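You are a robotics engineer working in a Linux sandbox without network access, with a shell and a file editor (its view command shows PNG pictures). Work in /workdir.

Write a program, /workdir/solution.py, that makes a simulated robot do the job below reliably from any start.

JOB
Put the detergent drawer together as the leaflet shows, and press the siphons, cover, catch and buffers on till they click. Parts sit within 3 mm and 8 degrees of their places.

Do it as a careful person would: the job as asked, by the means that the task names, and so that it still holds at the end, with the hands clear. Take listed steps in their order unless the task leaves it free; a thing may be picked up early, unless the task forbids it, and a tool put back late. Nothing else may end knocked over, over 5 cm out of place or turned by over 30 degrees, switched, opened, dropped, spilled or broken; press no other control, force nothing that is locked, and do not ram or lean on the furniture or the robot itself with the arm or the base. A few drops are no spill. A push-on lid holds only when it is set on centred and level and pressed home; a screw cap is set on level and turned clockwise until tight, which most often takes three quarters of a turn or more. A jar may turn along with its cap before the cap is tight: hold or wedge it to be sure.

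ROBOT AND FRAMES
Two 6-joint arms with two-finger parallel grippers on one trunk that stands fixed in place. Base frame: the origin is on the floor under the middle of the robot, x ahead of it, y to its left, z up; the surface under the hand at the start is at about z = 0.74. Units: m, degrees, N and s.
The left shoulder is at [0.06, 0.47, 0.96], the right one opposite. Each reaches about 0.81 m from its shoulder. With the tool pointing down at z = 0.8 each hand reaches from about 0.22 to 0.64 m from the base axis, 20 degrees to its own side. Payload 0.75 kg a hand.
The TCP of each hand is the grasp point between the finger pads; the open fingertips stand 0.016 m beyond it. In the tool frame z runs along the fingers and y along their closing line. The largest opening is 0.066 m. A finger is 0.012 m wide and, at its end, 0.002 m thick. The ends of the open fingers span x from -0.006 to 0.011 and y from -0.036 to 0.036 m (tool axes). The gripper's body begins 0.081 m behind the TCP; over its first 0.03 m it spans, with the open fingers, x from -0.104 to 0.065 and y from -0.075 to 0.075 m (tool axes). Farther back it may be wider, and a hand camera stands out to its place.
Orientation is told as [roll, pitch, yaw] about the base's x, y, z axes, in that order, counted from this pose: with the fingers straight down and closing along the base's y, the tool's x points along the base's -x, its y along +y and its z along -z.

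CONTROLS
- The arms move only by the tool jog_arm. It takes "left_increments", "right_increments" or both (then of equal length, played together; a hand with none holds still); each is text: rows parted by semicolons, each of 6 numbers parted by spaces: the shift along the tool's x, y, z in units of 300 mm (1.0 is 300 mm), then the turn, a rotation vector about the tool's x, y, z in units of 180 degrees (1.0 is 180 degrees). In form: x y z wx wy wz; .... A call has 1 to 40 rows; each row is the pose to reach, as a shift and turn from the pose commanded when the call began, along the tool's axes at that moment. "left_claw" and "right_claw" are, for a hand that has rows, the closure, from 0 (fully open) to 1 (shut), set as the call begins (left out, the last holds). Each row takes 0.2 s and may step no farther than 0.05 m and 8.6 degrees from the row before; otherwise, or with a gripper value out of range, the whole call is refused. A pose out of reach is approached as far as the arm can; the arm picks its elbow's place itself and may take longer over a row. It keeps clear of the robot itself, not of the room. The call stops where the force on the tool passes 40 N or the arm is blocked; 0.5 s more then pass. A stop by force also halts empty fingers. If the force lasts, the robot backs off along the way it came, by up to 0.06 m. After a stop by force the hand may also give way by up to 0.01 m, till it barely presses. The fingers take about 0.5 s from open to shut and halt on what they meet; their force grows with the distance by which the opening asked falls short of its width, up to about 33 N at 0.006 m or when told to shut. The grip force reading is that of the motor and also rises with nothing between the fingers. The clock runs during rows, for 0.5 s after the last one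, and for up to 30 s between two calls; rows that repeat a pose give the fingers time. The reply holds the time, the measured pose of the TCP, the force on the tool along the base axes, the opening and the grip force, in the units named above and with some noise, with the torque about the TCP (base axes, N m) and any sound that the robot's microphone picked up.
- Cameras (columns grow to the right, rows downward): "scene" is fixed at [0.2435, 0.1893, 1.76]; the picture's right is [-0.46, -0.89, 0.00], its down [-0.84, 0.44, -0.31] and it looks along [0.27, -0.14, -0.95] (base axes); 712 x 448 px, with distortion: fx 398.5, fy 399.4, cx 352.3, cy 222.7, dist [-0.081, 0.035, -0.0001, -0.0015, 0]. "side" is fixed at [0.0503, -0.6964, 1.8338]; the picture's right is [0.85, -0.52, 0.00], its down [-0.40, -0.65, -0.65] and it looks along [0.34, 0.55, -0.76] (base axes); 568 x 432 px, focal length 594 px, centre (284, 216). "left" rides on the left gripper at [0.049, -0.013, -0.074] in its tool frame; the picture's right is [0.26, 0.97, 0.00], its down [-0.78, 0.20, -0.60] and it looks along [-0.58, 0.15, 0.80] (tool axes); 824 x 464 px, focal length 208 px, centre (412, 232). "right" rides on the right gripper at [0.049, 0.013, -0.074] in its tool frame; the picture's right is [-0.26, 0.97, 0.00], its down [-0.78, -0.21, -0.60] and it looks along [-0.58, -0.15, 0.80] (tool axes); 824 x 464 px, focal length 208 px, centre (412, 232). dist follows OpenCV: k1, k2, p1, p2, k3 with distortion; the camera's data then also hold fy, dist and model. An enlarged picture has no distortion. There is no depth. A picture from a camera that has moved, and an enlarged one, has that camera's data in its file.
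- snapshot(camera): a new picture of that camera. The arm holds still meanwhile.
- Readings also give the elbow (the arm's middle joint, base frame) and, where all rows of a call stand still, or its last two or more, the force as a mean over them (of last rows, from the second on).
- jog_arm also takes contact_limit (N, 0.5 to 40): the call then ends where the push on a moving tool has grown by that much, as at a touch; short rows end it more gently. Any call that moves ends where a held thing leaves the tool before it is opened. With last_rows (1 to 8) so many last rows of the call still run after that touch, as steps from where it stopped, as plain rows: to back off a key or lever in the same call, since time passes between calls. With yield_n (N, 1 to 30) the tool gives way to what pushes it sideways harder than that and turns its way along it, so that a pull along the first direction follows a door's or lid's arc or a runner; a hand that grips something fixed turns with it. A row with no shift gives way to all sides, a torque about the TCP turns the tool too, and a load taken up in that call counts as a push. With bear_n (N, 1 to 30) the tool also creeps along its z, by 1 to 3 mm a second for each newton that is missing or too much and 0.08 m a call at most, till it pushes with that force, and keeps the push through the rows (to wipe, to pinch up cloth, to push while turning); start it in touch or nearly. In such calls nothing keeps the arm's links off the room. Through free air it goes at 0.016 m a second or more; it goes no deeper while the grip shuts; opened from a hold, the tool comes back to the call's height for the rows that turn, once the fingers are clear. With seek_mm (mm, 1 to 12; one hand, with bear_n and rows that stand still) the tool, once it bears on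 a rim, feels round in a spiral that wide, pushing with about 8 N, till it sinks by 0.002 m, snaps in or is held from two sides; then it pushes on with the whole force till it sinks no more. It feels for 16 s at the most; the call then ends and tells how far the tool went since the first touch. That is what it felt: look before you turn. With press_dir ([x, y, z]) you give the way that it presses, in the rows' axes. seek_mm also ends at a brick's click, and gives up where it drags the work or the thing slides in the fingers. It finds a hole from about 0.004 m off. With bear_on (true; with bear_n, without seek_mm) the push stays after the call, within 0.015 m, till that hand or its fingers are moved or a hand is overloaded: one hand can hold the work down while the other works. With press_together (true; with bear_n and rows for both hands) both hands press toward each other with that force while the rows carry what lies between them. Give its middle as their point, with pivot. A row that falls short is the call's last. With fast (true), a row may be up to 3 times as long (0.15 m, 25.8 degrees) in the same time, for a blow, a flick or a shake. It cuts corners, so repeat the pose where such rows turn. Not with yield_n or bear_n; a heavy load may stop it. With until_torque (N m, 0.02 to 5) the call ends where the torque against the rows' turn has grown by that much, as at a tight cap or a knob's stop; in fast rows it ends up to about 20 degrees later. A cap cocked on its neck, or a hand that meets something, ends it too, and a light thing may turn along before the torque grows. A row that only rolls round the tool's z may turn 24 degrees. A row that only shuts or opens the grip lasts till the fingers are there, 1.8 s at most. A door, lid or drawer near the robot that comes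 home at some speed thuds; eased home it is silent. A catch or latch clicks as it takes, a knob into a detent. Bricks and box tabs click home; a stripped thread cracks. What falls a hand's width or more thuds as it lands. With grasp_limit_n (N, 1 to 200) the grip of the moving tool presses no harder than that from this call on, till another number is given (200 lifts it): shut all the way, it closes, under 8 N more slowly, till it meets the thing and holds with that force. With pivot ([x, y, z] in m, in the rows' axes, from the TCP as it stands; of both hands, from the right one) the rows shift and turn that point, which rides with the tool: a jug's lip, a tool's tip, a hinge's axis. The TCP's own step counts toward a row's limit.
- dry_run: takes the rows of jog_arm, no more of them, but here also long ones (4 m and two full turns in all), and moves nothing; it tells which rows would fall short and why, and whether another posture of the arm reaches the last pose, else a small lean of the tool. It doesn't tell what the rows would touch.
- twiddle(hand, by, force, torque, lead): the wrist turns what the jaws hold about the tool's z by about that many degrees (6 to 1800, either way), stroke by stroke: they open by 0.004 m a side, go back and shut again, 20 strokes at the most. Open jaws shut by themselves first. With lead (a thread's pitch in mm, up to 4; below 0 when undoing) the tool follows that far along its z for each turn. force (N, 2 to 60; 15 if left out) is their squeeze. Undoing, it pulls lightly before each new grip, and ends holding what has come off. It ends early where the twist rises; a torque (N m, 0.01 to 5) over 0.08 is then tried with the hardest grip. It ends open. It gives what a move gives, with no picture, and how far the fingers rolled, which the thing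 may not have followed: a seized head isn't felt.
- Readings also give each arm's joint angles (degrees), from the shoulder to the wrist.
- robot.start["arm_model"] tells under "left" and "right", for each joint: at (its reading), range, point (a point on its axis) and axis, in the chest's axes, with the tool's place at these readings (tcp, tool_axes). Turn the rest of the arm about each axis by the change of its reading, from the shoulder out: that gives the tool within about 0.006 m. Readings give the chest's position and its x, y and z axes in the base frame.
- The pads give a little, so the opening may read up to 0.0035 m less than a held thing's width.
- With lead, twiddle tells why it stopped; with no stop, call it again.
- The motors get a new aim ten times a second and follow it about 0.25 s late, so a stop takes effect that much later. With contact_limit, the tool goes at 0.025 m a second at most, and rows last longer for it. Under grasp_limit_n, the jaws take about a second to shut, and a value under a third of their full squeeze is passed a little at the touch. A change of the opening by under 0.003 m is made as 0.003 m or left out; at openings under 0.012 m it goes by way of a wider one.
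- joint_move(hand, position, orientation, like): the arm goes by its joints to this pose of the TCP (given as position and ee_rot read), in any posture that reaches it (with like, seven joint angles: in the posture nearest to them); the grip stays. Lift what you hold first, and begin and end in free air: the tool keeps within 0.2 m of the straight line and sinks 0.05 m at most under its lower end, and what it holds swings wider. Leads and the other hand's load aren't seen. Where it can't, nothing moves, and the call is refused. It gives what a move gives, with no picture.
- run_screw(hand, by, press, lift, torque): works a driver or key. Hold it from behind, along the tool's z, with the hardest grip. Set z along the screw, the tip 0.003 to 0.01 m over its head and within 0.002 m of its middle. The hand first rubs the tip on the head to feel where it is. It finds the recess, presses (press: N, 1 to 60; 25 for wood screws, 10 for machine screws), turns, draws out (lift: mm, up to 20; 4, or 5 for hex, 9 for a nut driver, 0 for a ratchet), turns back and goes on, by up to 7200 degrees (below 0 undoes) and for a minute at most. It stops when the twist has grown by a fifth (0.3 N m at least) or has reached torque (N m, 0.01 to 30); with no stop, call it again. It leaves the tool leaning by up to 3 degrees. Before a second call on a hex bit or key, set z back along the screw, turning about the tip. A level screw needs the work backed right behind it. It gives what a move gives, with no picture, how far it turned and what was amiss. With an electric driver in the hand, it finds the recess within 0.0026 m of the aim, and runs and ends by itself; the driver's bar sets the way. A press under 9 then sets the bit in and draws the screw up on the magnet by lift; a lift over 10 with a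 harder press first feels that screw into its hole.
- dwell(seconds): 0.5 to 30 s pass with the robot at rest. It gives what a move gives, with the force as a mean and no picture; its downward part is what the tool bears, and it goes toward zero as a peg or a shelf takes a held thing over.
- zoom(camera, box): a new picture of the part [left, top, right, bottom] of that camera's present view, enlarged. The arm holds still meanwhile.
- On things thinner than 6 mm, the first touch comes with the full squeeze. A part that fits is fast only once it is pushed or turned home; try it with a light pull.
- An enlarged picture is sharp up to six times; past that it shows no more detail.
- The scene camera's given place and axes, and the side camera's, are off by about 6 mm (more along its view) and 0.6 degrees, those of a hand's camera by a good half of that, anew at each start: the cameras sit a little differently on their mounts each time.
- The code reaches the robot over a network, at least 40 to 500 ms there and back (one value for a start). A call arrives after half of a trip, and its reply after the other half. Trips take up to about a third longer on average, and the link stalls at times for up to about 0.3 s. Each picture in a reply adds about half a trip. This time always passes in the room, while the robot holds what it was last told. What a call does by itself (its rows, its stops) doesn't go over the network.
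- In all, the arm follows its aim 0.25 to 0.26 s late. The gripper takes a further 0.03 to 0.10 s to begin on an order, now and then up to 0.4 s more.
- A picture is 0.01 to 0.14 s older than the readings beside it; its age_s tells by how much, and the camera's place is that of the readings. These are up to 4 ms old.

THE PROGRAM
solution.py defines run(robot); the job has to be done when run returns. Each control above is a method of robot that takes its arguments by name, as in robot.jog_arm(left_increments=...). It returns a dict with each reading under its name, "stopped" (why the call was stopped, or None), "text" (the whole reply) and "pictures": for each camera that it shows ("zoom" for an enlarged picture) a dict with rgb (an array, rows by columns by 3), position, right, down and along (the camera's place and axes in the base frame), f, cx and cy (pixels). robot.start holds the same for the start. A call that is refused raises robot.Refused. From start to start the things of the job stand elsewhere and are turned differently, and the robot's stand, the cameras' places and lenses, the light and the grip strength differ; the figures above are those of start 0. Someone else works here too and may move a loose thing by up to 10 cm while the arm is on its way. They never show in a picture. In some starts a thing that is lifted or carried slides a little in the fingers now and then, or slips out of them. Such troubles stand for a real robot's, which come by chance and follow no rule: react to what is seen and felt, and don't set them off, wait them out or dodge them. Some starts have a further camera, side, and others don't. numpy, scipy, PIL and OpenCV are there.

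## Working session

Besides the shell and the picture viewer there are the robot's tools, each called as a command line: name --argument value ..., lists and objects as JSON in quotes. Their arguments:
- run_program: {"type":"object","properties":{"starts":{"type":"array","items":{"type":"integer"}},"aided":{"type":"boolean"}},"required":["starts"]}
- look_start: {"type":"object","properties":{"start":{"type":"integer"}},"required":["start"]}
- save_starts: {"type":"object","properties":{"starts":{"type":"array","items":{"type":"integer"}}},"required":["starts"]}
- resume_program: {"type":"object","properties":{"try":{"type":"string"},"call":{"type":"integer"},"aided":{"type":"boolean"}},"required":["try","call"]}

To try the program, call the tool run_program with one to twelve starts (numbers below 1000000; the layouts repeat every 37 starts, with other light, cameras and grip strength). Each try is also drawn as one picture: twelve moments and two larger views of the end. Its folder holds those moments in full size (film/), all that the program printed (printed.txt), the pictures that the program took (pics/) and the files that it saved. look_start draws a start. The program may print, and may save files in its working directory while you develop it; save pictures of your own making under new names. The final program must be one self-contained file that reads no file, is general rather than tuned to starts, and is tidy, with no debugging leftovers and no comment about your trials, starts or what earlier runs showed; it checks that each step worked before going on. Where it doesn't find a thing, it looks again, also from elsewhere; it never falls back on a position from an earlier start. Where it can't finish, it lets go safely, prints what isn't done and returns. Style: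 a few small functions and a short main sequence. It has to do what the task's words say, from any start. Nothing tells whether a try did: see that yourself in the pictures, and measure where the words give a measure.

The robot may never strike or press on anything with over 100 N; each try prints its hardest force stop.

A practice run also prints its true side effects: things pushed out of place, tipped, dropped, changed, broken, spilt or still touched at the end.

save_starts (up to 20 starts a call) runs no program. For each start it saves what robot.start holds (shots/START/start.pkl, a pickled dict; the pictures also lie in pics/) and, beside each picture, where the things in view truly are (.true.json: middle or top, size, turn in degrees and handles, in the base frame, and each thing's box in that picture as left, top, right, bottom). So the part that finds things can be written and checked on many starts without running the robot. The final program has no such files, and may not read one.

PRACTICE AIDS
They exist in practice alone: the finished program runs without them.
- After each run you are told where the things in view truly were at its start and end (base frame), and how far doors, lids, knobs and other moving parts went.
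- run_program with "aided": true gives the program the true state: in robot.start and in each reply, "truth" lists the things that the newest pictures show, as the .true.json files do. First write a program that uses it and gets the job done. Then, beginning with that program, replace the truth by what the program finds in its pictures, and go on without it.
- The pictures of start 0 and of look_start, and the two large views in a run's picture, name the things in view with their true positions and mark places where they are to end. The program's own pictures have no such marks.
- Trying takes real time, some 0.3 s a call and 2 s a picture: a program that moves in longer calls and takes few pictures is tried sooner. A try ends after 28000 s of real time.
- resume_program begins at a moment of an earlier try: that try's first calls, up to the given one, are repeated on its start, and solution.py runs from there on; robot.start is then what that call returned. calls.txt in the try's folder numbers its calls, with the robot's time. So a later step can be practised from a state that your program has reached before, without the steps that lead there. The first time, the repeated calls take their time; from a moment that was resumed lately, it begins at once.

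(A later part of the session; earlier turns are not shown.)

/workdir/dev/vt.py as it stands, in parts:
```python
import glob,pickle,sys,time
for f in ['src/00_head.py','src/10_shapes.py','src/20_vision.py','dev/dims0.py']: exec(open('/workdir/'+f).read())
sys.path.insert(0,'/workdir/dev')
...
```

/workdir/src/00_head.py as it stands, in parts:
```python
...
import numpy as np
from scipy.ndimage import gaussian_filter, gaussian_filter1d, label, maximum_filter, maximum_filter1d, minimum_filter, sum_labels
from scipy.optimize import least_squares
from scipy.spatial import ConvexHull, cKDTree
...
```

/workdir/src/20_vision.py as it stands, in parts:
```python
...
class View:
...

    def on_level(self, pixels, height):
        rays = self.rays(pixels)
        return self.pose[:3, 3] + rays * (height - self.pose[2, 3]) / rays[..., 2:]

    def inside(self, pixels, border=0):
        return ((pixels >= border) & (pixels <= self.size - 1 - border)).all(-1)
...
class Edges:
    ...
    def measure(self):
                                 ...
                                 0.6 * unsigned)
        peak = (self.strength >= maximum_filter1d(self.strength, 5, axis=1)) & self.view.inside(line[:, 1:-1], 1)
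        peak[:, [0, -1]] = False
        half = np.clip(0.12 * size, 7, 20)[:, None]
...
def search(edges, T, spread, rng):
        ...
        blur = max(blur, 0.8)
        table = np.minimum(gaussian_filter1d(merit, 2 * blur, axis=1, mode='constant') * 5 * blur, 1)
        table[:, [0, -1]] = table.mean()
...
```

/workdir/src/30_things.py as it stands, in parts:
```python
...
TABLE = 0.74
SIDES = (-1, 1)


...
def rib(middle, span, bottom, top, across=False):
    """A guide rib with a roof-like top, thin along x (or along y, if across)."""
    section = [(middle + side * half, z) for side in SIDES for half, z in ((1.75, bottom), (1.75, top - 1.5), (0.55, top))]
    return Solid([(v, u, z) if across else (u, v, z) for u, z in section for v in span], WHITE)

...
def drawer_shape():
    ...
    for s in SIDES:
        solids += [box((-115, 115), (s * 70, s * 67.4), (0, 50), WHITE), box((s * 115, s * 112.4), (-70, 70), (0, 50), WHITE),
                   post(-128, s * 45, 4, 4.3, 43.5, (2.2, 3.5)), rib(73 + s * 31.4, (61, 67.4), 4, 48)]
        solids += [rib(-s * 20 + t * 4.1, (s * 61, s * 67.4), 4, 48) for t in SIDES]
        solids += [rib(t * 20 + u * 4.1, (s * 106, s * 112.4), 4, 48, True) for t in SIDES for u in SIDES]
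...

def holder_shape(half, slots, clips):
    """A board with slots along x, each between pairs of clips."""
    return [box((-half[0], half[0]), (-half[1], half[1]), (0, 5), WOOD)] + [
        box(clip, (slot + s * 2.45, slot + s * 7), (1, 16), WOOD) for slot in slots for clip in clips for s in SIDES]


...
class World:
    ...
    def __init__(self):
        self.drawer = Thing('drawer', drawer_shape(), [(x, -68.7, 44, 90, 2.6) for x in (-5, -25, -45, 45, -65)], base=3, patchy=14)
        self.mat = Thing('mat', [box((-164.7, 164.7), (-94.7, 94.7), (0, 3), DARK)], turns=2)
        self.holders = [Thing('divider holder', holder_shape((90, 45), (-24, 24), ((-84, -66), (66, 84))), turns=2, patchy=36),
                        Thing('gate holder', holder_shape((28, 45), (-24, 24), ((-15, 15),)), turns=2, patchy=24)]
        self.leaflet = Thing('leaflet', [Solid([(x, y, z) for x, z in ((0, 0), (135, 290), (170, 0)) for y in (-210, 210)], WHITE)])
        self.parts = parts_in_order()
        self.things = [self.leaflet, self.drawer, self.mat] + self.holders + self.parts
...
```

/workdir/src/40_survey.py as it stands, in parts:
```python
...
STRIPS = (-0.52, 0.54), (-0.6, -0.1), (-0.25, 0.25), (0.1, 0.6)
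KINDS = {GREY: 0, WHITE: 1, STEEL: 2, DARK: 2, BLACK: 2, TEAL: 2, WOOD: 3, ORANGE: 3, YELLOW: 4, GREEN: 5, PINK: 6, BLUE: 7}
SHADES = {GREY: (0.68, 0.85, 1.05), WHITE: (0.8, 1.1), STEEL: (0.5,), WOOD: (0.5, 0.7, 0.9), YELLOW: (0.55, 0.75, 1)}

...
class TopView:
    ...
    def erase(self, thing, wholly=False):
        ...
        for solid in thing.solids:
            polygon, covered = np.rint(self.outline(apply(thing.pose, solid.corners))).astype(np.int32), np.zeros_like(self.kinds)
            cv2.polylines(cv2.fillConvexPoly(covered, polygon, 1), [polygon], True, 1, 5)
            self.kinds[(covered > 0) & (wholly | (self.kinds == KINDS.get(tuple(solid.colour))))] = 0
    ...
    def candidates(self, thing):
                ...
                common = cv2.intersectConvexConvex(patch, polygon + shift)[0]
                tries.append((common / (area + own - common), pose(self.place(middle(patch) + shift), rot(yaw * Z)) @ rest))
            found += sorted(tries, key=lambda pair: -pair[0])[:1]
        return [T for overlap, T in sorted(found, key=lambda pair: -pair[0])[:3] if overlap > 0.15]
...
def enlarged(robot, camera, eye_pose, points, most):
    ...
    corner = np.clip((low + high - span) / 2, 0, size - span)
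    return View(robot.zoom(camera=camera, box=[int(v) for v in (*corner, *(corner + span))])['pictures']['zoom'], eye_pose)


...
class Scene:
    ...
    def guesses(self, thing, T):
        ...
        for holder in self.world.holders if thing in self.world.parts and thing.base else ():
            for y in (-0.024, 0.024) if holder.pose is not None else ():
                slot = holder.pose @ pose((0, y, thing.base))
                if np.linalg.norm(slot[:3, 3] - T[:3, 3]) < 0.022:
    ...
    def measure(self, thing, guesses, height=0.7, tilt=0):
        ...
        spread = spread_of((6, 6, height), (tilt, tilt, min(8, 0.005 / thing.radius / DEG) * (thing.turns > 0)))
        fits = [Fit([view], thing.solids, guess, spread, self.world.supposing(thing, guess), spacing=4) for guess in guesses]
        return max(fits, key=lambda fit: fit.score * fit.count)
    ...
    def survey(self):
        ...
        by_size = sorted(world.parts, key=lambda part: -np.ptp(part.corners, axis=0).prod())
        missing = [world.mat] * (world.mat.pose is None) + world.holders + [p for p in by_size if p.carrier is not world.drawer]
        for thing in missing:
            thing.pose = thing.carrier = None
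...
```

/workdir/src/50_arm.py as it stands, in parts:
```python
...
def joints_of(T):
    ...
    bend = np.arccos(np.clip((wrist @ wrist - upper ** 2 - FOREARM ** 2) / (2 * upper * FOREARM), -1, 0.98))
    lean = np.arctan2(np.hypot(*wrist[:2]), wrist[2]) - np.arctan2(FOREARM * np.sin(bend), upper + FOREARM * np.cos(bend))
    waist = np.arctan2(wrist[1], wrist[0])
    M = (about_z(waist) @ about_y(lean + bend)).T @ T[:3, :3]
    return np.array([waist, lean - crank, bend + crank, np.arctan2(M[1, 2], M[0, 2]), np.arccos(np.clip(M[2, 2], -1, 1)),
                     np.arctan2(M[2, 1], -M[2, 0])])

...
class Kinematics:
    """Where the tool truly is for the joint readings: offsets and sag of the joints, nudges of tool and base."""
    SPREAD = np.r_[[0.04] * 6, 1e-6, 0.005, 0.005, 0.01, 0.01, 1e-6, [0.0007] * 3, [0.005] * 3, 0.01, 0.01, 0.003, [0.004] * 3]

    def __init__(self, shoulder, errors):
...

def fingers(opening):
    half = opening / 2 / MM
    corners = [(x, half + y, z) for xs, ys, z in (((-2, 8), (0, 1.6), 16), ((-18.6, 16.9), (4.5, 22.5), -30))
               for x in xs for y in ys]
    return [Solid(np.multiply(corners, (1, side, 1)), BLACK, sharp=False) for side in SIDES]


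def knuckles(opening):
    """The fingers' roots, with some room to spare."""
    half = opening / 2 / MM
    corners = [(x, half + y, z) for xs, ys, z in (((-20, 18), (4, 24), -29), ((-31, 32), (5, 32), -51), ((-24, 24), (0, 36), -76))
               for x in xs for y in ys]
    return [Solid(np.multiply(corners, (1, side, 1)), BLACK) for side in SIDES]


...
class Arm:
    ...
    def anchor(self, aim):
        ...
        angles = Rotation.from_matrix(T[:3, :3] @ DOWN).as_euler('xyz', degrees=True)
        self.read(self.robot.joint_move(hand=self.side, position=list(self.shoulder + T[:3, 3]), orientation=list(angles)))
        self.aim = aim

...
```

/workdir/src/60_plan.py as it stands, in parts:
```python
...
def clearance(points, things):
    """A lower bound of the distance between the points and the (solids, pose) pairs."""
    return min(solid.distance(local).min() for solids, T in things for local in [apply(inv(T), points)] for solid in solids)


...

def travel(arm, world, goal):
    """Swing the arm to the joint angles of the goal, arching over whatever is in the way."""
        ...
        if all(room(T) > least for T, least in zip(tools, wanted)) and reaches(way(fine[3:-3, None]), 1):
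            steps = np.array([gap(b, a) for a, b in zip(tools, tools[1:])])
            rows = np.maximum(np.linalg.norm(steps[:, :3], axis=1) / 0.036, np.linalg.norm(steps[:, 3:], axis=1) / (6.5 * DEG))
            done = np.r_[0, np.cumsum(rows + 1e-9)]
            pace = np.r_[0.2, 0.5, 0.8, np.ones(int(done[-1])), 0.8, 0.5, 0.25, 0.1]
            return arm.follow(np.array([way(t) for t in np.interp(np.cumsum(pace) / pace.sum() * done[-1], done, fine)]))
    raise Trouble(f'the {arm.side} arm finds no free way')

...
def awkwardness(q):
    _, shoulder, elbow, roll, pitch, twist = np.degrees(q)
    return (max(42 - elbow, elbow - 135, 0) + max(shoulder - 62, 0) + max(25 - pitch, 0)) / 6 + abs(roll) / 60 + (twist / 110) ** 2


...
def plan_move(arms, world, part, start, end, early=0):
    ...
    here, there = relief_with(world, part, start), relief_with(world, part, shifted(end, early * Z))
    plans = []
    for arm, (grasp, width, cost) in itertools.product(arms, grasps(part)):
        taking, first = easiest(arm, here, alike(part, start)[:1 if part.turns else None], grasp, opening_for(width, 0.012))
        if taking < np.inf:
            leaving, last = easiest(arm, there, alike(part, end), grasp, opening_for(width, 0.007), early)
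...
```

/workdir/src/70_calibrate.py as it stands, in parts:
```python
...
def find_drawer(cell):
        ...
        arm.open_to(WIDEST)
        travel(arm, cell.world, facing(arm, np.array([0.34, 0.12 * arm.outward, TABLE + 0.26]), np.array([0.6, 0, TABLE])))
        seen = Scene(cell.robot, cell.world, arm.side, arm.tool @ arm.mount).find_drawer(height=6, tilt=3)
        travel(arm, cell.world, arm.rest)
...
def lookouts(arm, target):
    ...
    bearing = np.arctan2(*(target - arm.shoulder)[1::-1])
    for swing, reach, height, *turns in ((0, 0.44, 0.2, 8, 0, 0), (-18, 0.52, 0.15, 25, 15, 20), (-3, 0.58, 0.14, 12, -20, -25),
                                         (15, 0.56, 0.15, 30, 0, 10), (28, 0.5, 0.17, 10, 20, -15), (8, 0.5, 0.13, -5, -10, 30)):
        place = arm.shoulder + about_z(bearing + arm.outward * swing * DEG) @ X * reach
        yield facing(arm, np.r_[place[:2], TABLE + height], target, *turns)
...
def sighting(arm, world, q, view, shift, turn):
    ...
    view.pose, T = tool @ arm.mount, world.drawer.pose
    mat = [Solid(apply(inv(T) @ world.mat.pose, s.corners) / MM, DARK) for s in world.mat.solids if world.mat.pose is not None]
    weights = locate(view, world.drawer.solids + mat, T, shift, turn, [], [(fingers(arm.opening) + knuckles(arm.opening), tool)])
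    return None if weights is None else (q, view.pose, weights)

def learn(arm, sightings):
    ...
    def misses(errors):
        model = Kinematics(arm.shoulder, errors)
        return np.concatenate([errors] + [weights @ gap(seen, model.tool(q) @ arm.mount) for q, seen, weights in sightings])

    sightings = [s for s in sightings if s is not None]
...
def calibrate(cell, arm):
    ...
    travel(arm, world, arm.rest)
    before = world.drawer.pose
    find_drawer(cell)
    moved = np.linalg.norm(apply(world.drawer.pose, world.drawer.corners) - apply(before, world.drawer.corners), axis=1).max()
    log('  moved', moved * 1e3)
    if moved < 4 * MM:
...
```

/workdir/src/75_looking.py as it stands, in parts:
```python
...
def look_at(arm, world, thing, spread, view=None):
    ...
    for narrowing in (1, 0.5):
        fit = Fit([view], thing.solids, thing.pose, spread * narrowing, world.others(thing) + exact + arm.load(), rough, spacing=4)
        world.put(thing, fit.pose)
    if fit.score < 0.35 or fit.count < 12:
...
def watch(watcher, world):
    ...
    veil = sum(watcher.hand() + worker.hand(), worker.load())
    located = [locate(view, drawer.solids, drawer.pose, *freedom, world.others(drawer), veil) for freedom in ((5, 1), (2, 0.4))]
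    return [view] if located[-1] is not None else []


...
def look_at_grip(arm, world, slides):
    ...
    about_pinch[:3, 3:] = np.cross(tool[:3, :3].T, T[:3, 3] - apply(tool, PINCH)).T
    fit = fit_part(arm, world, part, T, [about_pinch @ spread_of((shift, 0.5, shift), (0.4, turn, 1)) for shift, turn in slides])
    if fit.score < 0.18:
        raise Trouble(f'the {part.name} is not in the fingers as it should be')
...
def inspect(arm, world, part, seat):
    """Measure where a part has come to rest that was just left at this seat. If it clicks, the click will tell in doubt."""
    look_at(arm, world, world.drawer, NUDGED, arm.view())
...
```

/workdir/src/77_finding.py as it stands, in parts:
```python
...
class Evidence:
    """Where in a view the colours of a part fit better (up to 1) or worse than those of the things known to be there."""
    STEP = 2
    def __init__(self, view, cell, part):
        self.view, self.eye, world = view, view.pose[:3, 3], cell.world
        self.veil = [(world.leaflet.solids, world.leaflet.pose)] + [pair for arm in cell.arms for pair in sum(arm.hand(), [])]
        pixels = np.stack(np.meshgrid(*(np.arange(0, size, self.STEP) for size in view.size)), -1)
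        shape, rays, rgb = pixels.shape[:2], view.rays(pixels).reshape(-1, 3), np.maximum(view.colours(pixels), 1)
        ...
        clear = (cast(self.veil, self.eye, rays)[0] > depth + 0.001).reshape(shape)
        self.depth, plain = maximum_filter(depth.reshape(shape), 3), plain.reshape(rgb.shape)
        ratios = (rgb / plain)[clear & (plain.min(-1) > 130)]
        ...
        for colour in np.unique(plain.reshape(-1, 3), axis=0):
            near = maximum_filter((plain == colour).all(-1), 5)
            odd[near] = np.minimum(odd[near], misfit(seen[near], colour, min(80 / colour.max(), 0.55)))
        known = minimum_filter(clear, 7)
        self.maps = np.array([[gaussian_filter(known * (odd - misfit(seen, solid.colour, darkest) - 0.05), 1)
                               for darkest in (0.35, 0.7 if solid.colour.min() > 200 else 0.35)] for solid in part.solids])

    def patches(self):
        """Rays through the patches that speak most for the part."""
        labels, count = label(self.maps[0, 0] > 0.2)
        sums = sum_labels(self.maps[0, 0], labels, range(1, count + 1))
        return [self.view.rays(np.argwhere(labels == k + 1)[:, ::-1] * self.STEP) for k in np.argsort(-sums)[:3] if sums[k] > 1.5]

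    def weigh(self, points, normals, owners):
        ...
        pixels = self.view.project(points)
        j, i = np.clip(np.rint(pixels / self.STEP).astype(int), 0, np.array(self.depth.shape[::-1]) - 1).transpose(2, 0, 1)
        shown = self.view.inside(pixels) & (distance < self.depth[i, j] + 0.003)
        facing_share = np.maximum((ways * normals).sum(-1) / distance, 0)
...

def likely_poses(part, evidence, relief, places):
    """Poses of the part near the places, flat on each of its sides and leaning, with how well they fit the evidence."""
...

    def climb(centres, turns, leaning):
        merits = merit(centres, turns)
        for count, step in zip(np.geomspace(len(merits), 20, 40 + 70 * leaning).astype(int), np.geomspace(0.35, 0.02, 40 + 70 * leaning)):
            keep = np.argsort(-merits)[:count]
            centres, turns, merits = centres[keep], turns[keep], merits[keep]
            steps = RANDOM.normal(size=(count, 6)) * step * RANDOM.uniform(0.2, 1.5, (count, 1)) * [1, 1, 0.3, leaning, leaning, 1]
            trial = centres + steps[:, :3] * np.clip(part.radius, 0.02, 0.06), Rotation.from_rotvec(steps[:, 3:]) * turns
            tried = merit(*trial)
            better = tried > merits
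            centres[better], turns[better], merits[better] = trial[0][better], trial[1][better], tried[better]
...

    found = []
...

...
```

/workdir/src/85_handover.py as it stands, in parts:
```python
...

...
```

```bash
cd /workdir && cat > /tmp/wrap.py <<'E'
import sys
R = {}
def r(f, old, new): R.setdefault(f, []).append((old, new))

r('00_head', "from scipy.ndimage import gaussian_filter, gaussian_filter1d, label, maximum_filter, maximum_filter1d, minimum_filter, sum_labels\n",
  "from scipy import ndimage\n")
r('20_vision', '''    def on_level(self, pixels, height):
        rays = self.rays(pixels)
        return self.pose[:3, 3] + rays * (height - self.pose[2, 3]) / rays[..., 2:]

''', '')
r('20_vision', "        peak = (self.strength >= maximum_filter1d(self.strength, 5, axis=1)) & self.view.inside(line[:, 1:-1], 1)\n",
  "        peak = self.strength >= ndimage.maximum_filter1d(self.strength, 5, axis=1)\n        peak &= self.view.inside(line[:, 1:-1], 1)\n")
r('20_vision', "np.minimum(gaussian_filter1d(", "np.minimum(ndimage.gaussian_filter1d(")
r('30_things', "    section = [(middle + side * half, z) for side in SIDES for half, z in ((1.75, bottom), (1.75, top - 1.5), (0.55, top))]\n",
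  "    profile = (1.75, bottom), (1.75, top - 1.5), (0.55, top)\n    section = [(middle + side * half, z) for side in SIDES for half, z in profile]\n")
r('30_things', "(0, 50), WHITE), box((s * 115, s * 112.4), (-70, 70), (0, 50), WHITE),\n",
  "(0, 50), WHITE),\n                   box((s * 115, s * 112.4), (-70, 70), (0, 50), WHITE),\n")
r('30_things', "        self.drawer = Thing('drawer', drawer_shape(), [(x, -68.7, 44, 90, 2.6) for x in (-5, -25, -45, 45, -65)], base=3, patchy=14)\n",
  "        near_wall = [(x, -68.7, 44, 90, 2.6) for x in (-5, -25, -45, 45, -65)]\n        self.drawer = Thing('drawer', drawer_shape(), near_wall, base=3, patchy=14)\n")
r('30_things', """Thing('divider holder', holder_shape((90, 45), (-24, 24), ((-84, -66), (66, 84))), turns=2, patchy=36),
                        Thing('gate holder', holder_shape((28, 45), (-24, 24), ((-15, 15),)), turns=2, patchy=24)]
        self.leaflet = Thing('leaflet', [Solid([(x, y, z) for x, z in ((0, 0), (135, 290), (170, 0)) for y in (-210, 210)], WHITE)])
""", """Thing('divider holder', holder_shape(90, ((-84, -66), (66, 84))), turns=2, patchy=36),
                        Thing('gate holder', holder_shape(28, ((-15, 15),)), turns=2, patchy=24)]
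        easel = [(x, y, z) for x, z in ((0, 0), (135, 290), (170, 0)) for y in (-210, 210)]
        self.leaflet = Thing('leaflet', [Solid(easel, WHITE)])
""")
r('30_things', '''def holder_shape(half, slots, clips):
    """A board with slots along x, each between pairs of clips."""
    return [box((-half[0], half[0]), (-half[1], half[1]), (0, 5), WOOD)] + [
        box(clip, (slot + s * 2.45, slot + s * 7), (1, 16), WOOD) for slot in slots for clip in clips for s in SIDES]
''', '''def holder_shape(half_length, clips):
    """A board with two slots along x, each between pairs of clips."""
    return [box((-half_length, half_length), (-45, 45), (0, 5), WOOD)] + [
        box(clip, (slot + s * 2.45, slot + s * 7), (1, 16), WOOD) for slot in SLOTS for clip in clips for s in SIDES]
''')
r('30_things', "SIDES = (-1, 1)\n", "SIDES, SLOTS = (-1, 1), (-24, 24)\n")
r('40_survey', """            for y in (-0.024, 0.024) if holder.pose is not None else ():
                slot = holder.pose @ pose((0, y, thing.base))""", """            for y in SLOTS if holder.pose is not None else ():
                slot = holder.pose @ pose((0, y * MM, thing.base))""")
r('40_survey', "TEAL: 2, WOOD: 3, ORANGE: 3, YELLOW: 4,", "TEAL: 2, WOOD: 3, ORANGE: 3,\n         YELLOW: 4,")
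r('40_survey', "            polygon, covered = np.rint(self.outline(apply(thing.pose, solid.corners))).astype(np.int32), np.zeros_like(self.kinds)\n",
  "            polygon = np.rint(self.outline(apply(thing.pose, solid.corners))).astype(np.int32)\n            covered = np.zeros_like(self.kinds)\n")
r('40_survey', "                tries.append((common / (area + own - common), pose(self.place(middle(patch) + shift), rot(yaw * Z)) @ rest))\n",
  "                T = pose(self.place(middle(patch) + shift), rot(yaw * Z)) @ rest\n                tries.append((common / (area + own - common), T))\n")
r('40_survey', "    return View(robot.zoom(camera=camera, box=[int(v) for v in (*corner, *(corner + span))])['pictures']['zoom'], eye_pose)\n",
  "    reply = robot.zoom(camera=camera, box=[int(v) for v in (*corner, *(corner + span))])\n    return View(reply['pictures']['zoom'], eye_pose)\n")
r('40_survey', "[Fit([view], thing.solids, guess, spread, self.world.supposing(thing, guess), spacing=4) for guess in guesses]",
  "[Fit([view], thing.solids, T, spread, self.world.supposing(thing, T), spacing=4) for T in guesses]")
r('40_survey', "        missing = [world.mat] * (world.mat.pose is None) + world.holders + [p for p in by_size if p.carrier is not world.drawer]\n",
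  "        outside = [part for part in by_size if part.carrier is not world.drawer]\n        missing = [world.mat] * (world.mat.pose is None) + world.holders + outside\n")
r('50_arm', "    lean = np.arctan2(np.hypot(*wrist[:2]), wrist[2]) - np.arctan2(FOREARM * np.sin(bend), upper + FOREARM * np.cos(bend))\n",
  "    inner = np.arctan2(FOREARM * np.sin(bend), upper + FOREARM * np.cos(bend))\n    lean = np.arctan2(np.hypot(*wrist[:2]), wrist[2]) - inner\n")
r('50_arm', """bend + crank, np.arctan2(M[1, 2], M[0, 2]), np.arccos(np.clip(M[2, 2], -1, 1)),
                     np.arctan2(M[2, 1], -M[2, 0])])""", """bend + crank,
                     np.arctan2(M[1, 2], M[0, 2]), np.arccos(np.clip(M[2, 2], -1, 1)), np.arctan2(M[2, 1], -M[2, 0])])""")
r('50_arm', "0.01, 0.01, 1e-6, [0.0007] * 3,", "0.01, 0.01, 1e-6,\n                   [0.0007] * 3,")
r('50_arm', '''def fingers(opening):
    half = opening / 2 / MM
    corners = [(x, half + y, z) for xs, ys, z in (((-2, 8), (0, 1.6), 16), ((-18.6, 16.9), (4.5, 22.5), -30))
               for x in xs for y in ys]
    return [Solid(np.multiply(corners, (1, side, 1)), BLACK, sharp=False) for side in SIDES]


def knuckles(opening):
    """The fingers' roots, with some room to spare."""
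    half = opening / 2 / MM
    corners = [(x, half + y, z) for xs, ys, z in (((-20, 18), (4, 24), -29), ((-31, 32), (5, 32), -51), ((-24, 24), (0, 36), -76))
               for x in xs for y in ys]
    return [Solid(np.multiply(corners, (1, side, 1)), BLACK) for side in SIDES]
''', '''def jaws(opening, sections, sharp):
    """A solid on either side of the opening, from its sections (xs, ys, z) in mm."""
    corners = [(x, opening / 2 / MM + y, z) for xs, ys, z in sections for x in xs for y in ys]
    return [Solid(np.multiply(corners, (1, side, 1)), BLACK, sharp) for side in SIDES]


def fingers(opening):
    return jaws(opening, (((-2, 8), (0, 1.6), 16), ((-18.6, 16.9), (4.5, 22.5), -30)), False)


def knuckles(opening):
    """The fingers' roots, with some room to spare."""
    return jaws(opening, (((-20, 18), (4, 24), -29), ((-31, 32), (5, 32), -51), ((-24, 24), (0, 36), -76)), True)
''')
r('50_arm', "        self.read(self.robot.joint_move(hand=self.side, position=list(self.shoulder + T[:3, 3]), orientation=list(angles)))\n",
  "        position = self.shoulder + T[:3, 3]\n        self.read(self.robot.joint_move(hand=self.side, position=list(position), orientation=list(angles)))\n")
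r('60_plan', "for local in [apply(inv(T), points)] for solid in solids)", "for local in [apply(inv(T), points)]\n               for solid in solids)")
r('60_plan', '''            steps = np.array([gap(b, a) for a, b in zip(tools, tools[1:])])
            rows = np.maximum(np.linalg.norm(steps[:, :3], axis=1) / 0.036, np.linalg.norm(steps[:, 3:], axis=1) / (6.5 * DEG))
            done = np.r_[0, np.cumsum(rows + 1e-9)]
            pace = np.r_[0.2, 0.5, 0.8, np.ones(int(done[-1])), 0.8, 0.5, 0.25, 0.1]
            return arm.follow(np.array([way(t) for t in np.interp(np.cumsum(pace) / pace.sum() * done[-1], done, fine)]))
''', '''            return arm.follow(np.array([way(t) for t in paced(tools, fine)]))
''')
r('60_plan', '''def travel(arm, world, goal):''', '''def paced(tools, shares):
    """The share of the way to reach in each row, for a soft start and end. The tool's poses are given at the shares."""
    steps = np.array([gap(b, a) for a, b in zip(tools, tools[1:])])
    rows = (np.linalg.norm(steps.reshape(-1, 2, 3), axis=2) / [0.036, 6.5 * DEG]).max(1)
    done = np.r_[0, np.cumsum(rows + 1e-9)]
    pace = np.r_[0.2, 0.5, 0.8, np.ones(int(done[-1])), 0.8, 0.5, 0.25, 0.1]
    return np.interp(np.cumsum(pace) / pace.sum() * done[-1], done, shares)


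def travel(arm, world, goal):''')
r('60_plan', "    return (max(42 - elbow, elbow - 135, 0) + max(shoulder - 62, 0) + max(25 - pitch, 0)) / 6 + abs(roll) / 60 + (twist / 110) ** 2\n",
  "    cramp = max(42 - elbow, elbow - 135, 0) + max(shoulder - 62, 0) + max(25 - pitch, 0)\n    return cramp / 6 + abs(roll) / 60 + (twist / 110) ** 2\n")
r('60_plan', """    plans = []
    for arm, (grasp, width, cost) in itertools.product(arms, grasps(part)):
        taking, first = easiest(arm, here, alike(part, start)[:1 if part.turns else None], grasp, opening_for(width, 0.012))
""", """    plans, starts = [], [start] if part.turns else alike(part, start)
    for arm, (grasp, width, cost) in itertools.product(arms, grasps(part)):
        taking, first = easiest(arm, here, starts, grasp, opening_for(width, 0.012))
""")
r('70_calibrate', "        travel(arm, cell.world, facing(arm, np.array([0.34, 0.12 * arm.outward, TABLE + 0.26]), np.array([0.6, 0, TABLE])))\n",
  "        place = np.array([0.34, 0.12 * arm.outward, TABLE + 0.26])\n        travel(arm, cell.world, facing(arm, place, np.array([0.6, 0, TABLE])))\n")
r('70_calibrate', """    for swing, reach, height, *turns in ((0, 0.44, 0.2, 8, 0, 0), (-18, 0.52, 0.15, 25, 15, 20), (-3, 0.58, 0.14, 12, -20, -25),
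                                         (15, 0.56, 0.15, 30, 0, 10), (28, 0.5, 0.17, 10, 20, -15), (8, 0.5, 0.13, -5, -10, 30)):
""", """    postures = ((0, 0.44, 0.2, 8, 0, 0), (-18, 0.52, 0.15, 25, 15, 20), (-3, 0.58, 0.14, 12, -20, -25),
                (15, 0.56, 0.15, 30, 0, 10), (28, 0.5, 0.17, 10, 20, -15), (8, 0.5, 0.13, -5, -10, 30))
    for swing, reach, height, *turns in postures:
""")
r('70_calibrate', """    mat = [Solid(apply(inv(T) @ world.mat.pose, s.corners) / MM, DARK) for s in world.mat.solids if world.mat.pose is not None]
    weights = locate(view, world.drawer.solids + mat, T, shift, turn, [], [(fingers(arm.opening) + knuckles(arm.opening), tool)])
""", """    mat = [] if world.mat.pose is None else [Solid(apply(inv(T) @ world.mat.pose, world.mat.corners) / MM, DARK)]
    hand = fingers(arm.opening) + knuckles(arm.opening)
    weights = locate(view, world.drawer.solids + mat, T, shift, turn, [], [(hand, tool)])
""")
r('70_calibrate', "        return np.concatenate([errors] + [weights @ gap(seen, model.tool(q) @ arm.mount) for q, seen, weights in sightings])\n",
  "        gaps = [weights @ gap(seen, model.tool(q) @ arm.mount) for q, seen, weights in sightings]\n        return np.concatenate([errors] + gaps)\n")
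r('70_calibrate', """    before = world.drawer.pose
    find_drawer(cell)
    moved = np.linalg.norm(apply(world.drawer.pose, world.drawer.corners) - apply(before, world.drawer.corners), axis=1).max()
""", """    before, corners = world.drawer.pose, world.drawer.corners
    find_drawer(cell)
    moved = np.linalg.norm(apply(world.drawer.pose, corners) - apply(before, corners), axis=1).max()
""")
r('75_looking', "        fit = Fit([view], thing.solids, thing.pose, spread * narrowing, world.others(thing) + exact + arm.load(), rough, spacing=4)\n",
  "        others = world.others(thing) + exact + arm.load()\n        fit = Fit([view], thing.solids, thing.pose, spread * narrowing, others, rough, spacing=4)\n")
r('75_looking', """    located = [locate(view, drawer.solids, drawer.pose, *freedom, world.others(drawer), veil) for freedom in ((5, 1), (2, 0.4))]
    return [view] if located[-1] is not None else []
""", """    for shift, turn in ((5, 1), (2, 0.4)):
        weights = locate(view, drawer.solids, drawer.pose, shift, turn, world.others(drawer), veil)
    return [] if weights is None else [view]
""")
r('75_looking', "    fit = fit_part(arm, world, part, T, [about_pinch @ spread_of((shift, 0.5, shift), (0.4, turn, 1)) for shift, turn in slides])\n",
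  "    spreads = [about_pinch @ spread_of((shift, 0.5, shift), (0.4, turn, 1)) for shift, turn in slides]\n    fit = fit_part(arm, world, part, T, spreads)\n")
r('75_looking', '"""Measure where a part has come to rest that was just left at this seat. If it clicks, the click will tell in doubt."""',
  '"""Measure where a part just left at this seat has come to rest. For one that clicks, the click will tell."""')
r('77_finding', '"""Where in a view the colours of a part fit better (up to 1) or worse than those of the things known to be there."""',
  '"""Where in a view a part\'s colours fit better (up to 1) or worse than those of the things known to be there."""')
r('77_finding', "        self.veil = [(world.leaflet.solids, world.leaflet.pose)] + [pair for arm in cell.arms for pair in sum(arm.hand(), [])]\n",
  "        hands = [pair for arm in cell.arms for pair in sum(arm.hand(), [])]\n        self.veil = [(world.leaflet.solids, world.leaflet.pose)] + hands\n")
r('77_finding', "= maximum_filter(depth", "= ndimage.maximum_filter(depth")
r('77_finding', "= maximum_filter((plain", "= ndimage.maximum_filter((plain")
r('77_finding', """        known = minimum_filter(clear, 7)
        self.maps = np.array([[gaussian_filter(known * (odd - misfit(seen, solid.colour, darkest) - 0.05), 1)
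                               for darkest in (0.35, 0.7 if solid.colour.min() > 200 else 0.35)] for solid in part.solids])
""", """        known = ndimage.minimum_filter(clear, 7)
        self.maps = np.array([[ndimage.gaussian_filter(known * (odd - misfit(seen, solid.colour, darkest) - 0.05), 1)
                               for darkest in (0.35, 0.7 if solid.colour.min() > 200 else 0.35)]
                              for solid in part.solids])
""")
r('77_finding', """        labels, count = label(self.maps[0, 0] > 0.2)
        sums = sum_labels(self.maps[0, 0], labels, range(1, count + 1))
        return [self.view.rays(np.argwhere(labels == k + 1)[:, ::-1] * self.STEP) for k in np.argsort(-sums)[:3] if sums[k] > 1.5]
""", """        labels, count = ndimage.label(self.maps[0, 0] > 0.2)
        sums = ndimage.sum_labels(self.maps[0, 0], labels, range(1, count + 1))
        best = [k + 1 for k in np.argsort(-sums)[:3] if sums[k] > 1.5]
        return [self.view.rays(np.argwhere(labels == k)[:, ::-1] * self.STEP) for k in best]
""")
r('77_finding', "        j, i = np.clip(np.rint(pixels / self.STEP).astype(int), 0, np.array(self.depth.shape[::-1]) - 1).transpose(2, 0, 1)\n",
  "        cells = np.clip(np.rint(pixels / self.STEP).astype(int), 0, np.array(self.depth.shape[::-1]) - 1)\n        j, i = cells.transpose(2, 0, 1)\n")
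r('77_finding', '''    def climb(centres, turns, leaning):
        merits = merit(centres, turns)
        for count, step in zip(np.geomspace(len(merits), 20, 40 + 70 * leaning).astype(int), np.geomspace(0.35, 0.02, 40 + 70 * leaning)):
            keep = np.argsort(-merits)[:count]
            centres, turns, merits = centres[keep], turns[keep], merits[keep]
            steps = RANDOM.normal(size=(count, 6)) * step * RANDOM.uniform(0.2, 1.5, (count, 1)) * [1, 1, 0.3, leaning, leaning, 1]
            trial = centres + steps[:, :3] * np.clip(part.radius, 0.02, 0.06), Rotation.from_rotvec(steps[:, 3:]) * turns
            tried = merit(*trial)
            better = tried > merits
            centres[better], turns[better], merits[better] = trial[0][better], trial[1][better], tried[better]
        return [pose(centres[k], turns[k].as_matrix()) for k in np.argsort(-merits)]

''', '')
r('77_finding', '''def likely_poses(part, evidence, relief, places):''', '''def climb(merit, centres, turns, size, leaning):
    """Improve many poses of a thing of this size by ever smaller random steps; give the best ones, in order."""
    merits, rounds = merit(centres, turns), 110 if leaning else 40
    freedom = np.array([size, size, 0.3 * size, leaning, leaning, 1])
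    for count, step in zip(np.geomspace(len(merits), 20, rounds).astype(int), np.geomspace(0.35, 0.02, rounds)):
        keep = np.argsort(-merits)[:count]
        centres, turns, merits = centres[keep], turns[keep], merits[keep]
        steps = RANDOM.normal(size=(count, 6)) * step * RANDOM.uniform(0.2, 1.5, (count, 1)) * freedom
        trial = centres + steps[:, :3], Rotation.from_rotvec(steps[:, 3:]) * turns
        tried = merit(*trial)
        better = tried > merits
        centres[better], turns[better], merits[better] = trial[0][better], trial[1][better], tried[better]
    return [pose(centres[k], turns[k].as_matrix()) for k in np.argsort(-merits)]


def likely_poses(part, evidence, relief, places):''')
r('77_finding', "        bests = climb(centres, turns, leaning)[:8 if leaning else 1]\n",
  "        bests = climb(merit, centres, turns, np.clip(part.radius, 0.02, 0.06), leaning)[:8 if leaning else 1]\n")
r('77_finding', '"""Sets of points where the part may be: under patches of its colour that the scene camera or a hand sees, or at its seat."""',
  '"""Sets of points where the part may be: under patches of its colour that some camera sees, or at its seat."""')
r('77_finding', "            yield overview.eye + rays * (TABLE + RANDOM.uniform(0, 0.07, (len(rays), 1)) - overview.eye[2]) / rays[:, 2:]\n",
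  "            levels = TABLE + RANDOM.uniform(0, 0.07, (len(rays), 1))\n            yield overview.eye + rays * (levels - overview.eye[2]) / rays[:, 2:]\n")
r('77_finding', "        evidence.append(Evidence(cell.scene.view(target + reach * np.array(list(itertools.product(SIDES, SIDES, [0])))), cell, part))\n",
  "        square = target + reach * np.array(list(itertools.product(SIDES, SIDES, [0])))\n        evidence.append(Evidence(cell.scene.view(square), cell, part))\n")
r('80_skills', '"""Lay whatever the hands hold on a free spot of the table. A squat part is tipped there, so that it may come to stand."""',
  '"""Lay what the hands hold on a free spot of the table. A squat part is tipped, so that it may come to stand."""')
r('80_skills', "        part, relief, spots = arm.held, Relief(cell.world.others(), 5 * MM), free_places(cell.world, arm.held, arm.outward)\n",
  "        part, relief = arm.held, Relief(cell.world.others(), 5 * MM)\n        spots = free_places(cell.world, part, arm.outward)\n")
r('80_skills', "    lane = [([box((-150, 150), (-90, 90), (0, 50), WHITE)], shifted(goal, (drawer.pose - goal)[:3, 3] * k)) for k in (0, 0.5, 1)]\n",
  "    bulk = [box((-150, 150), (-90, 90), (0, 50), WHITE)]\n    lane = [(bulk, shifted(goal, (drawer.pose - goal)[:3, 3] * share)) for share in (0, 0.5, 1)]\n")
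r('80_skills', '"""Put the held part into the drawer at this seat. One that sticks well inside its guides slides home when let go."""',
  '"""Put the held part into the drawer at this seat. One that sticks deep in its guides slides home when let go."""')
r('80_skills', '"""Put the held part where its present grip gets it farthest: into the drawer, on the table or into the other hand."""',
  '"""Put the held part where its grip gets it farthest: into the drawer, on the table or into the other hand."""')
r('85_handover', "        stations = [c + np.linspace(-1, 1, min(int(s / 0.012) | 1, 7)) * (s / 2 - 0.004) * (s > 0.024) for c, s in zip(body.centre, sizes)]\n",
  "        stations = [centre + np.linspace(-1, 1, min(int(size / 0.012) | 1, 7)) * (size / 2 - 0.004) * (size > 0.024)\n                    for centre, size in zip(body.centre, sizes)]\n")
r('85_handover', "        T = pose(RANDOM.uniform((0.36, -0.15, 0.88), (0.56, 0.15, 0.96)), turn) @ pose(-(grasp + other_grasp)[:3, 3] / 2)\n",
  "        T = pose(RANDOM.uniform((0.36, -0.15, 0.88), (0.56, 0.15, 0.96)), turn) @ pose(-between)\n")
r('85_handover', "    hands = (arm, grasp), (arm.other, other_grasp)\n", "    hands, between = ((arm, grasp), (arm.other, other_grasp)), (grasp + other_grasp)[:3, 3] / 2\n")
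r('85_handover', """            cost = sum(map(awkwardness, joints)) + 20 * T[2, 3] if reaches(joints, -1) and abs(joints[:, 0]).max() < 80 * DEG else np.inf
            if cost < least:
""", """            cost = sum(map(awkwardness, joints)) + 20 * T[2, 3]
            if cost < least and reaches(joints, -1) and abs(joints[:, 0]).max() < 80 * DEG:
""")
r('85_handover', """    costed = [(grasp, width, cost + easiest(arm, relief, alike(part, seat), grasp, opening_for(width, 0.007), part.early)[0])
              for grasp, width, cost in grasps(part)]
    turned = [(T @ grasp, width, cost) for grasp, width, cost in costed if cost < np.inf for T in alike(part, np.eye(4))[::1 if part.turns else 6]]
    return sorted(turned, key=lambda choice: choice[2])
""", """    choices, turns = [], alike(part, np.eye(4))[::1 if part.turns else 6]
    for grasp, width, cost in grasps(part):
        leaving, _ = easiest(arm, relief, alike(part, seat), grasp, opening_for(width, 0.007), part.early)
        choices += [(T @ grasp, width, cost + leaving) for T in turns if leaving < np.inf]
    return sorted(choices, key=lambda choice: choice[2])
""")
r('85_handover', '''def hand_over(arm, world, T, grasp, width):
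    """Hold the part out at T; the other hand takes it with this grasp, and the first one lets go."""
    taker, part = arm.other, arm.held
    travel(taker, world, taker.rest)
    travel(arm, world, arm.model.joints(T @ inv(arm.grip)))
    look_at_grip(arm, world, CARRIED)
    taker.open_to(WIDEST)
    travel(taker, world, taker.model.joints(arm.tool @ arm.grip @ grasp @ pose(-0.08 * Z)))
    offer = Thing(part.name, part.solids + [Solid(apply(inv(arm.grip), s.corners) / MM, BLACK, False) for s in fingers(arm.opening)])
    offer.pose = arm.tool @ arm.grip
    for back, shift in ((0.04, 5), (0.015, 2)):
        exact, rough = taker.hand()
        fit = Fit([taker.view(around(part, offer.pose, 0.025))], offer.solids, offer.pose, spread_of([shift] * 3, [0.7] * 3),
                  world.others() + exact, rough + arm.hand()[1], spacing=4)
        if fit.score < 0.3:
            raise Trouble(f'the {taker.side} hand does not see the {part.name}')
        offer.pose = fit.pose
        if back < 0.02:
            taker.open_to(opening_for(width, 0.01))
        taker.settle(offer.pose @ grasp @ pose(-back * Z), 2 * MM)
    taker.settle(offer.pose @ grasp, 1.2 * MM)
    taker.open_to(0)
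''', '''def reach_for(taker, world, grasp, width):
    """Bring the open fingers, by sight, to this grasp on the part that the other hand holds out."""
    giver = taker.other
    part, T = giver.held, giver.tool @ giver.grip
    shape = part.solids + [Solid(apply(inv(giver.grip), s.corners) / MM, BLACK, False) for s in fingers(giver.opening)]
    taker.open_to(WIDEST)
    travel(taker, world, taker.model.joints(T @ grasp @ pose(-0.08 * Z)))
    for back, shift in ((0.04, 5), (0.015, 2)):
        exact, rough = taker.hand()
        fit = Fit([taker.view(around(part, T, 0.025))], shape, T, spread_of([shift] * 3, [0.7] * 3),
                  world.others() + exact, rough + giver.hand()[1], spacing=4)
        if fit.score < 0.3:
            raise Trouble(f'the {taker.side} hand does not see the {part.name}')
        T = fit.pose
        if back < 0.02:
            taker.open_to(opening_for(width, 0.01))
        taker.settle(T @ grasp @ pose(-back * Z), 2 * MM)
    taker.settle(T @ grasp, 1.2 * MM)


def hand_over(arm, world, T, grasp, width):
    """Hold the part out at T; the other hand takes it with this grasp, and the first one lets go."""
    taker, part = arm.other, arm.held
    travel(taker, world, taker.rest)
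    travel(arm, world, arm.model.joints(T @ inv(arm.grip)))
    look_at_grip(arm, world, CARRIED)
    reach_for(taker, world, grasp, width)
    taker.open_to(0)
''')
r('85_handover', "    for (grasp, width, cost), T in itertools.product(pinches(part), alike(part, part.pose)[:1 if part.turns else None]):\n",
  "    starts = [part.pose] if part.turns else alike(part, part.pose)\n    for (grasp, width, cost), T in itertools.product(pinches(part), starts):\n")
r('85_handover', "    relief, seating = Relief(cell.world.others(part), 0), {arm: seating_grasps(arm, cell.world, part) for arm in cell.arms}\n",
  "    relief = Relief(cell.world.others(part), 0)\n    seating = {arm: seating_grasps(arm, cell.world, part) for arm in cell.arms}\n")
r('85_handover', "        plans = sorted((plan for arm in cell.arms for plan in pinch_plans(arm, part, relief, askew)), key=lambda plan: plan.cost)\n",
  "        plans = [plan for arm in cell.arms for plan in pinch_plans(arm, part, relief, askew)]\n        plans.sort(key=lambda plan: plan.cost)\n")
for f, pairs in R.items():
    p = f'/workdir/src/{f}.py'; s = open(p).read()
    for old, new in pairs:
        assert s.count(old) == 1, (f, s.count(old), old[:70])
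        s = s.replace(old, new)
    R[f] = s
for f, s in R.items(): open(f'/workdir/src/{f}.py', 'w').write(s)
E
python3 /tmp/wrap.py; grep -nE '^.{121,}$' src/*.py | grep -v 'log(' | sed 's/^src\///'; grep -nE "[^._a-z](gaussian_filter|gaussian_filter1d|label|maximum_filter|maximum_filter1d|minimum_filter|sum_labels)\(" src/*.py dev/hooks.py dev/m4.py dev/h4.py dev/h5.py; cat dev/hooks.py | cut -c1-200; cat dev/h4.py | cut -c1-220
```

```text
# ======== DEV HOOKS
import time, pickle, sys, traceback
np.set_printoptions(precision=2, suppress=True, linewidth=200)
_N = [0]; LOG = open('log.txt', 'w'); _T0 = time.time(); _R = [None]
def log(*a): print('%4.0f' % (time.time() - _T0), *a, file=LOG, flush=True)
def overlay(view, solids, T, others, veil):
    im = np.ascontiguousarray(view.rgb.astype(np.uint8)[:, :, ::-1])
    e = Edges(view, solids, T, list(others), list(veil), 4, 4)
    if e.count:
        for p, tt in zip(e.pixels, e.matches(T, 1.0)[1]):
            cv2.circle(im, (int(p[0] * 16), int(p[1] * 16)), 14, (0, 200, 0) if tt > 0.3 else (0, 0, 255), -1, cv2.LINE_AA, 4)
    return im
_init = Fit.__init__
def _fit(self, views, solids, guess, spread, others=(), veil=(), **kw):
    t = time.time(); _init(self, views, solids, guess, spread, others, veil, **kw); _N[0] += 1
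    f = sys._getframe(1)
    while f.f_code.co_name.startswith(('<', '_')): f = f.f_back
    th = f.f_locals.get('thing') or f.f_locals.get('part'); g = gap(self.pose, guess)
    log('  fit', _N[0], f.f_code.co_name, th.name if th else '', 's%.2f n%d' % (self.score, self.count), (g[:3] * 1e3).round(1), (g[3:] / DEG).round(1), '%.1fs' % (time.time() - t))
    for k, v in enumerate(views): cv2.imwrite('f%03d_%d.jpg' % (_N[0], k), overlay(v, solids, self.pose, others, veil), [1, 85])
    g = f
    while g.f_code.co_name in ('fit_part', 'locate', 'measure', 'look_at'): g = g.f_back
    if f.f_code.co_name != 'measure' or self.score > 0.3:
        pickle.dump(dict(n=_N[0], where=f.f_code.co_name, caller=g.f_code.co_name, name=th.name if th else '', views=[_view(v) for v in views], solids=_solids(solids), guess=guess, spread=spread,
            others=[(_solids(a), T) for a, T in others], veil=[(_solids(a), T) for a, T in veil], kw=kw, pose=self.pose, score=self.score), _FITS); _FITS.flush()
_FITS = open('fits.pkl', 'wb'); _V = [0]; _S = {}
def _view(v):
    if not hasattr(v, 'number'):
        _V[0] += 1; v.number = _V[0]; pickle.dump(('view', v.number, cv2.imencode('.jpg', v.rgb.astype(np.uint8), [1, 97, cv2.IMWRITE_JPEG_SAMPLING_FACTOR, 0x111111])[1]), _FITS)
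    return v.number, v.f, v.centre, v.pose
def _solids(L):
    out = []
    for a in L:
        key = a.corners.tobytes() + a.colour.tobytes()
        if key not in _S: _S[key] = len(_S); pickle.dump(('solid', _S[key], a.corners, a.colour, a.sharp), _FITS)
        out.append(_S[key])
    return out
Fit.__init__ = _fit
_follow = Arm.follow
def _fol(self, path, free=True):
    _follow(self, path, free); g = gap(self.tool, self.model.tool(path[-1]))
    log('   move', self.side[0], len(path), 'q', np.degrees(path[-1]).round(), 'err', (g[:3] * 1e3).round(1), 'dq', np.degrees(self.q - path[-1]), '' if free else 'F %s' % self.reply[self.side + '_for
Arm.follow = _fol
_learn = learn
def learn(arm, sightings):
    t = time.time(); n = _learn(arm, sightings); S = [s for s in sightings if s is not None]
    r = np.array([gap(seen @ inv(arm.mount), arm.model.tool(q)) for q, seen, w in S]).reshape(-1, 6)
    log('  learn', n, len(S), 'mm', np.linalg.norm(r[:, :3], axis=1) * 1e3, 'deg', np.linalg.norm(r[:, 3:], axis=1) / DEG, 'off', arm.model.offsets / DEG, '%.1fs' % (time.time() - t))
    return n
class Proxy:
    """Counts calls; keeps the first start for resumed runs."""
    def __init__(self, robot, start=None): self.robot = robot; self.start = start or robot.start; self.Refused = robot.Refused; self.n = 0
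    def __getattr__(self, k):
        if k.startswith('__'): raise AttributeError(k)
        def call(**kw):
            self.n += 1; r = getattr(self.robot, k)(**kw)
            if r.get('stopped'): log('STOPPED', r['stopped'])
            extra = [l for l in r['text'].split('\n') if l and 'joints allow' not in l and not l.startswith(('left_', 'right_', 'time_s', 'chest', 'stops so far'))]
            if extra and k == 'jog_arm': log('TEXT', extra)
            return r
        return call
def checkpoint(name, cell, **extra):
    nm = lambda c: getattr(c, 'name', None)
    st = dict(n=cell.robot.n, start=cell.robot.start, things={t.name: (t.pose, getattr(t, 'done', None), nm(t.carrier)) for t in cell.world.things}, eye=cell.scene.eye, extra=extra,
              arms=[{k: v for k, v in a.__dict__.items() if k not in ('robot', 'model', 'held', 'other')} | {'errors': a.model.errors} for a in cell.arms])
    pickle.dump(st, open('cp_%s.pkl' % name.replace(' ', '_'), 'wb')); log('CHECKPOINT', name, 'call', cell.robot.n)
def restore(path, real):
    st = pickle.load(open(path, 'rb')); robot = Proxy(real, st['start']); robot.n = st['n']; cell = Cell(robot); cell.scene.eye = st['eye']
    by = {t.name: t for t in cell.world.things}
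    for t in cell.world.things: t.pose, t.done, c = st['things'][t.name]; t.carrier = by.get(c)
    for a, d in zip(cell.arms, st['arms']): e = d.pop('errors'); a.__dict__.update(d); a.model = Kinematics(a.shoulder, e)
    return cell, st['extra']
_D = [0]
def dump(cell, part, evidence, places):
    _D[0] += 1
    pickle.dump(dict(part=part.name, things={t.name: t.pose for t in cell.world.things}, places=places,
        views=[(e.view.rgb.astype(np.uint8), e.view.f, e.view.centre, e.view.pose, e.tools) for e in evidence]), open('dump%d.pkl' % _D[0], 'wb'))
_ev = Evidence.__init__
def _evi(self, view, cell, part):
    _ev(self, view, cell, part); self.tools = [(a.tool, a.opening) for a in cell.arms]
    if _D[0] >= 0 and view.pose[2, 3] > 1.5 and view.f < 700:
        pickle.dump(dict(part=part.name, things={t.name: t.pose for t in cell.world.things}, views=[(view.rgb.astype(np.uint8), view.f, view.centre, view.pose, self.tools)]), open('over%d.pkl' % (_D[0
Evidence.__init__ = _evi
def drop(cell, part, rng, place=None):
    """Test only: let the part fall from the air."""
    fetch(cell, part); arm = part.carrier; world = cell.world
    T = pose([*place, CLEAR + rng.uniform(0, 0.03)], rot(rng.normal(size=3) * [0.25, 0.25, 0.5]) @ (arm.tool @ arm.grip)[:3, :3])
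    T = shifted(T, (CLEAR - min(apply(T, part.corners)[:, 2].min(), CLEAR)) * Z)
    stand_by(arm.other, world, T[:3, 3])
    travel(arm, world, np.clip(arm.model.joints(T @ inv(arm.grip)), LIMITS[0], LIMITS[1]))
    arm.open_to(WIDEST); arm.held = part.carrier = part.pose = None
    log('DROP', part.name, place)
CHANCE = {'divider': 0.0, 'front': 0.5}
def drop(cell, part, rng):
    """Test only: let the part fall from the air."""
    world = cell.world; a, b = part.pose[:3, 3], (world.drawer.pose @ part.seat)[:3, 3]
    fetch(cell, part); arm = part.carrier; k = rng.choice([0.1, 0.5, 0.8, 1, 1])
    T = pose(a + k * (b - a) + rng.normal(size=3) * 0.006, rot(rng.normal(size=3) * [0.15, 0.15, 0.2]) @ (arm.tool @ arm.grip)[:3, :3])
    if k == 1:
        end = plan_end(arm, world, part, world.drawer.pose @ part.seat, part.early)
        if end is not None: T[:3, :3] = rot(rng.normal(size=3) * 0.1) @ end[:3, :3]
    T = shifted(T, (CLEAR - apply(T, part.corners)[:, 2].min()) * Z)
    stand_by(arm.other, world, T[:3, 3])
    travel(arm, world, np.clip(arm.model.joints(T @ inv(arm.grip)), LIMITS[0], LIMITS[1]))
    arm.open_to(arm.width + 0.012); arm.open_to(0)
    log('DROP', part.name, k)
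def run(real):
    cell = Cell(Proxy(real)); world = cell.world; rng = np.random.default_rng(int(real.start['left_position'][0] * 1e4)); out = []
    try:
        attempt(cell, look_round)
        for arm in cell.arms: attempt(cell, calibrate, arm)
        for part in world.parts:
            dropped = rng.random() < CHANCE.get(part.name.split()[-1], 0.6)
            if dropped:
                slide_drawer(cell, shifted(cell.home, -DRAWN * cell.home[:3, 1] * (part is not world.parts[-1])))
                attempt(cell, drop, part, rng, tries=2)
                recover(cell); checkpoint('drop ' + part.name, cell, home=cell.home)
                cv2.imwrite('drop_%s.jpg' % part.name.replace(' ', '_'), cell.scene.view([(x, y, TABLE) for x in (0.3, 0.65) for y in (-0.4, 0.3)]).rgb[:, :, ::-1])
            ok = attempt(cell, put_on, part, tries=5)
            if dropped or not ok: log('RESULT', part.name, ok); out.append(part.name + ('+' if ok else ' FAILED'))
            if not ok: attempt(cell, lambda c: (withdraw(c), put_away(c), rest(c)), tries=2)
        attempt(cell, finish, tries=2)
    except Exception as t:
        print('FAILED', repr(t)); log(traceback.format_exc())
    print('real %.0f' % (time.time() - _T0), out)
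_print = print
def print(*a, **k):
    if not str(a[0]).startswith('Trouble'): _print(*a, **k)
```

```bash
cd /workdir && dev/build.sh dev/m4.py && df -h /workdir | tail -1 && du -sh runs
```

```text
2121 solution.py
/dev/vda        252G   12G   71G  14% /
9.5G	runs
```

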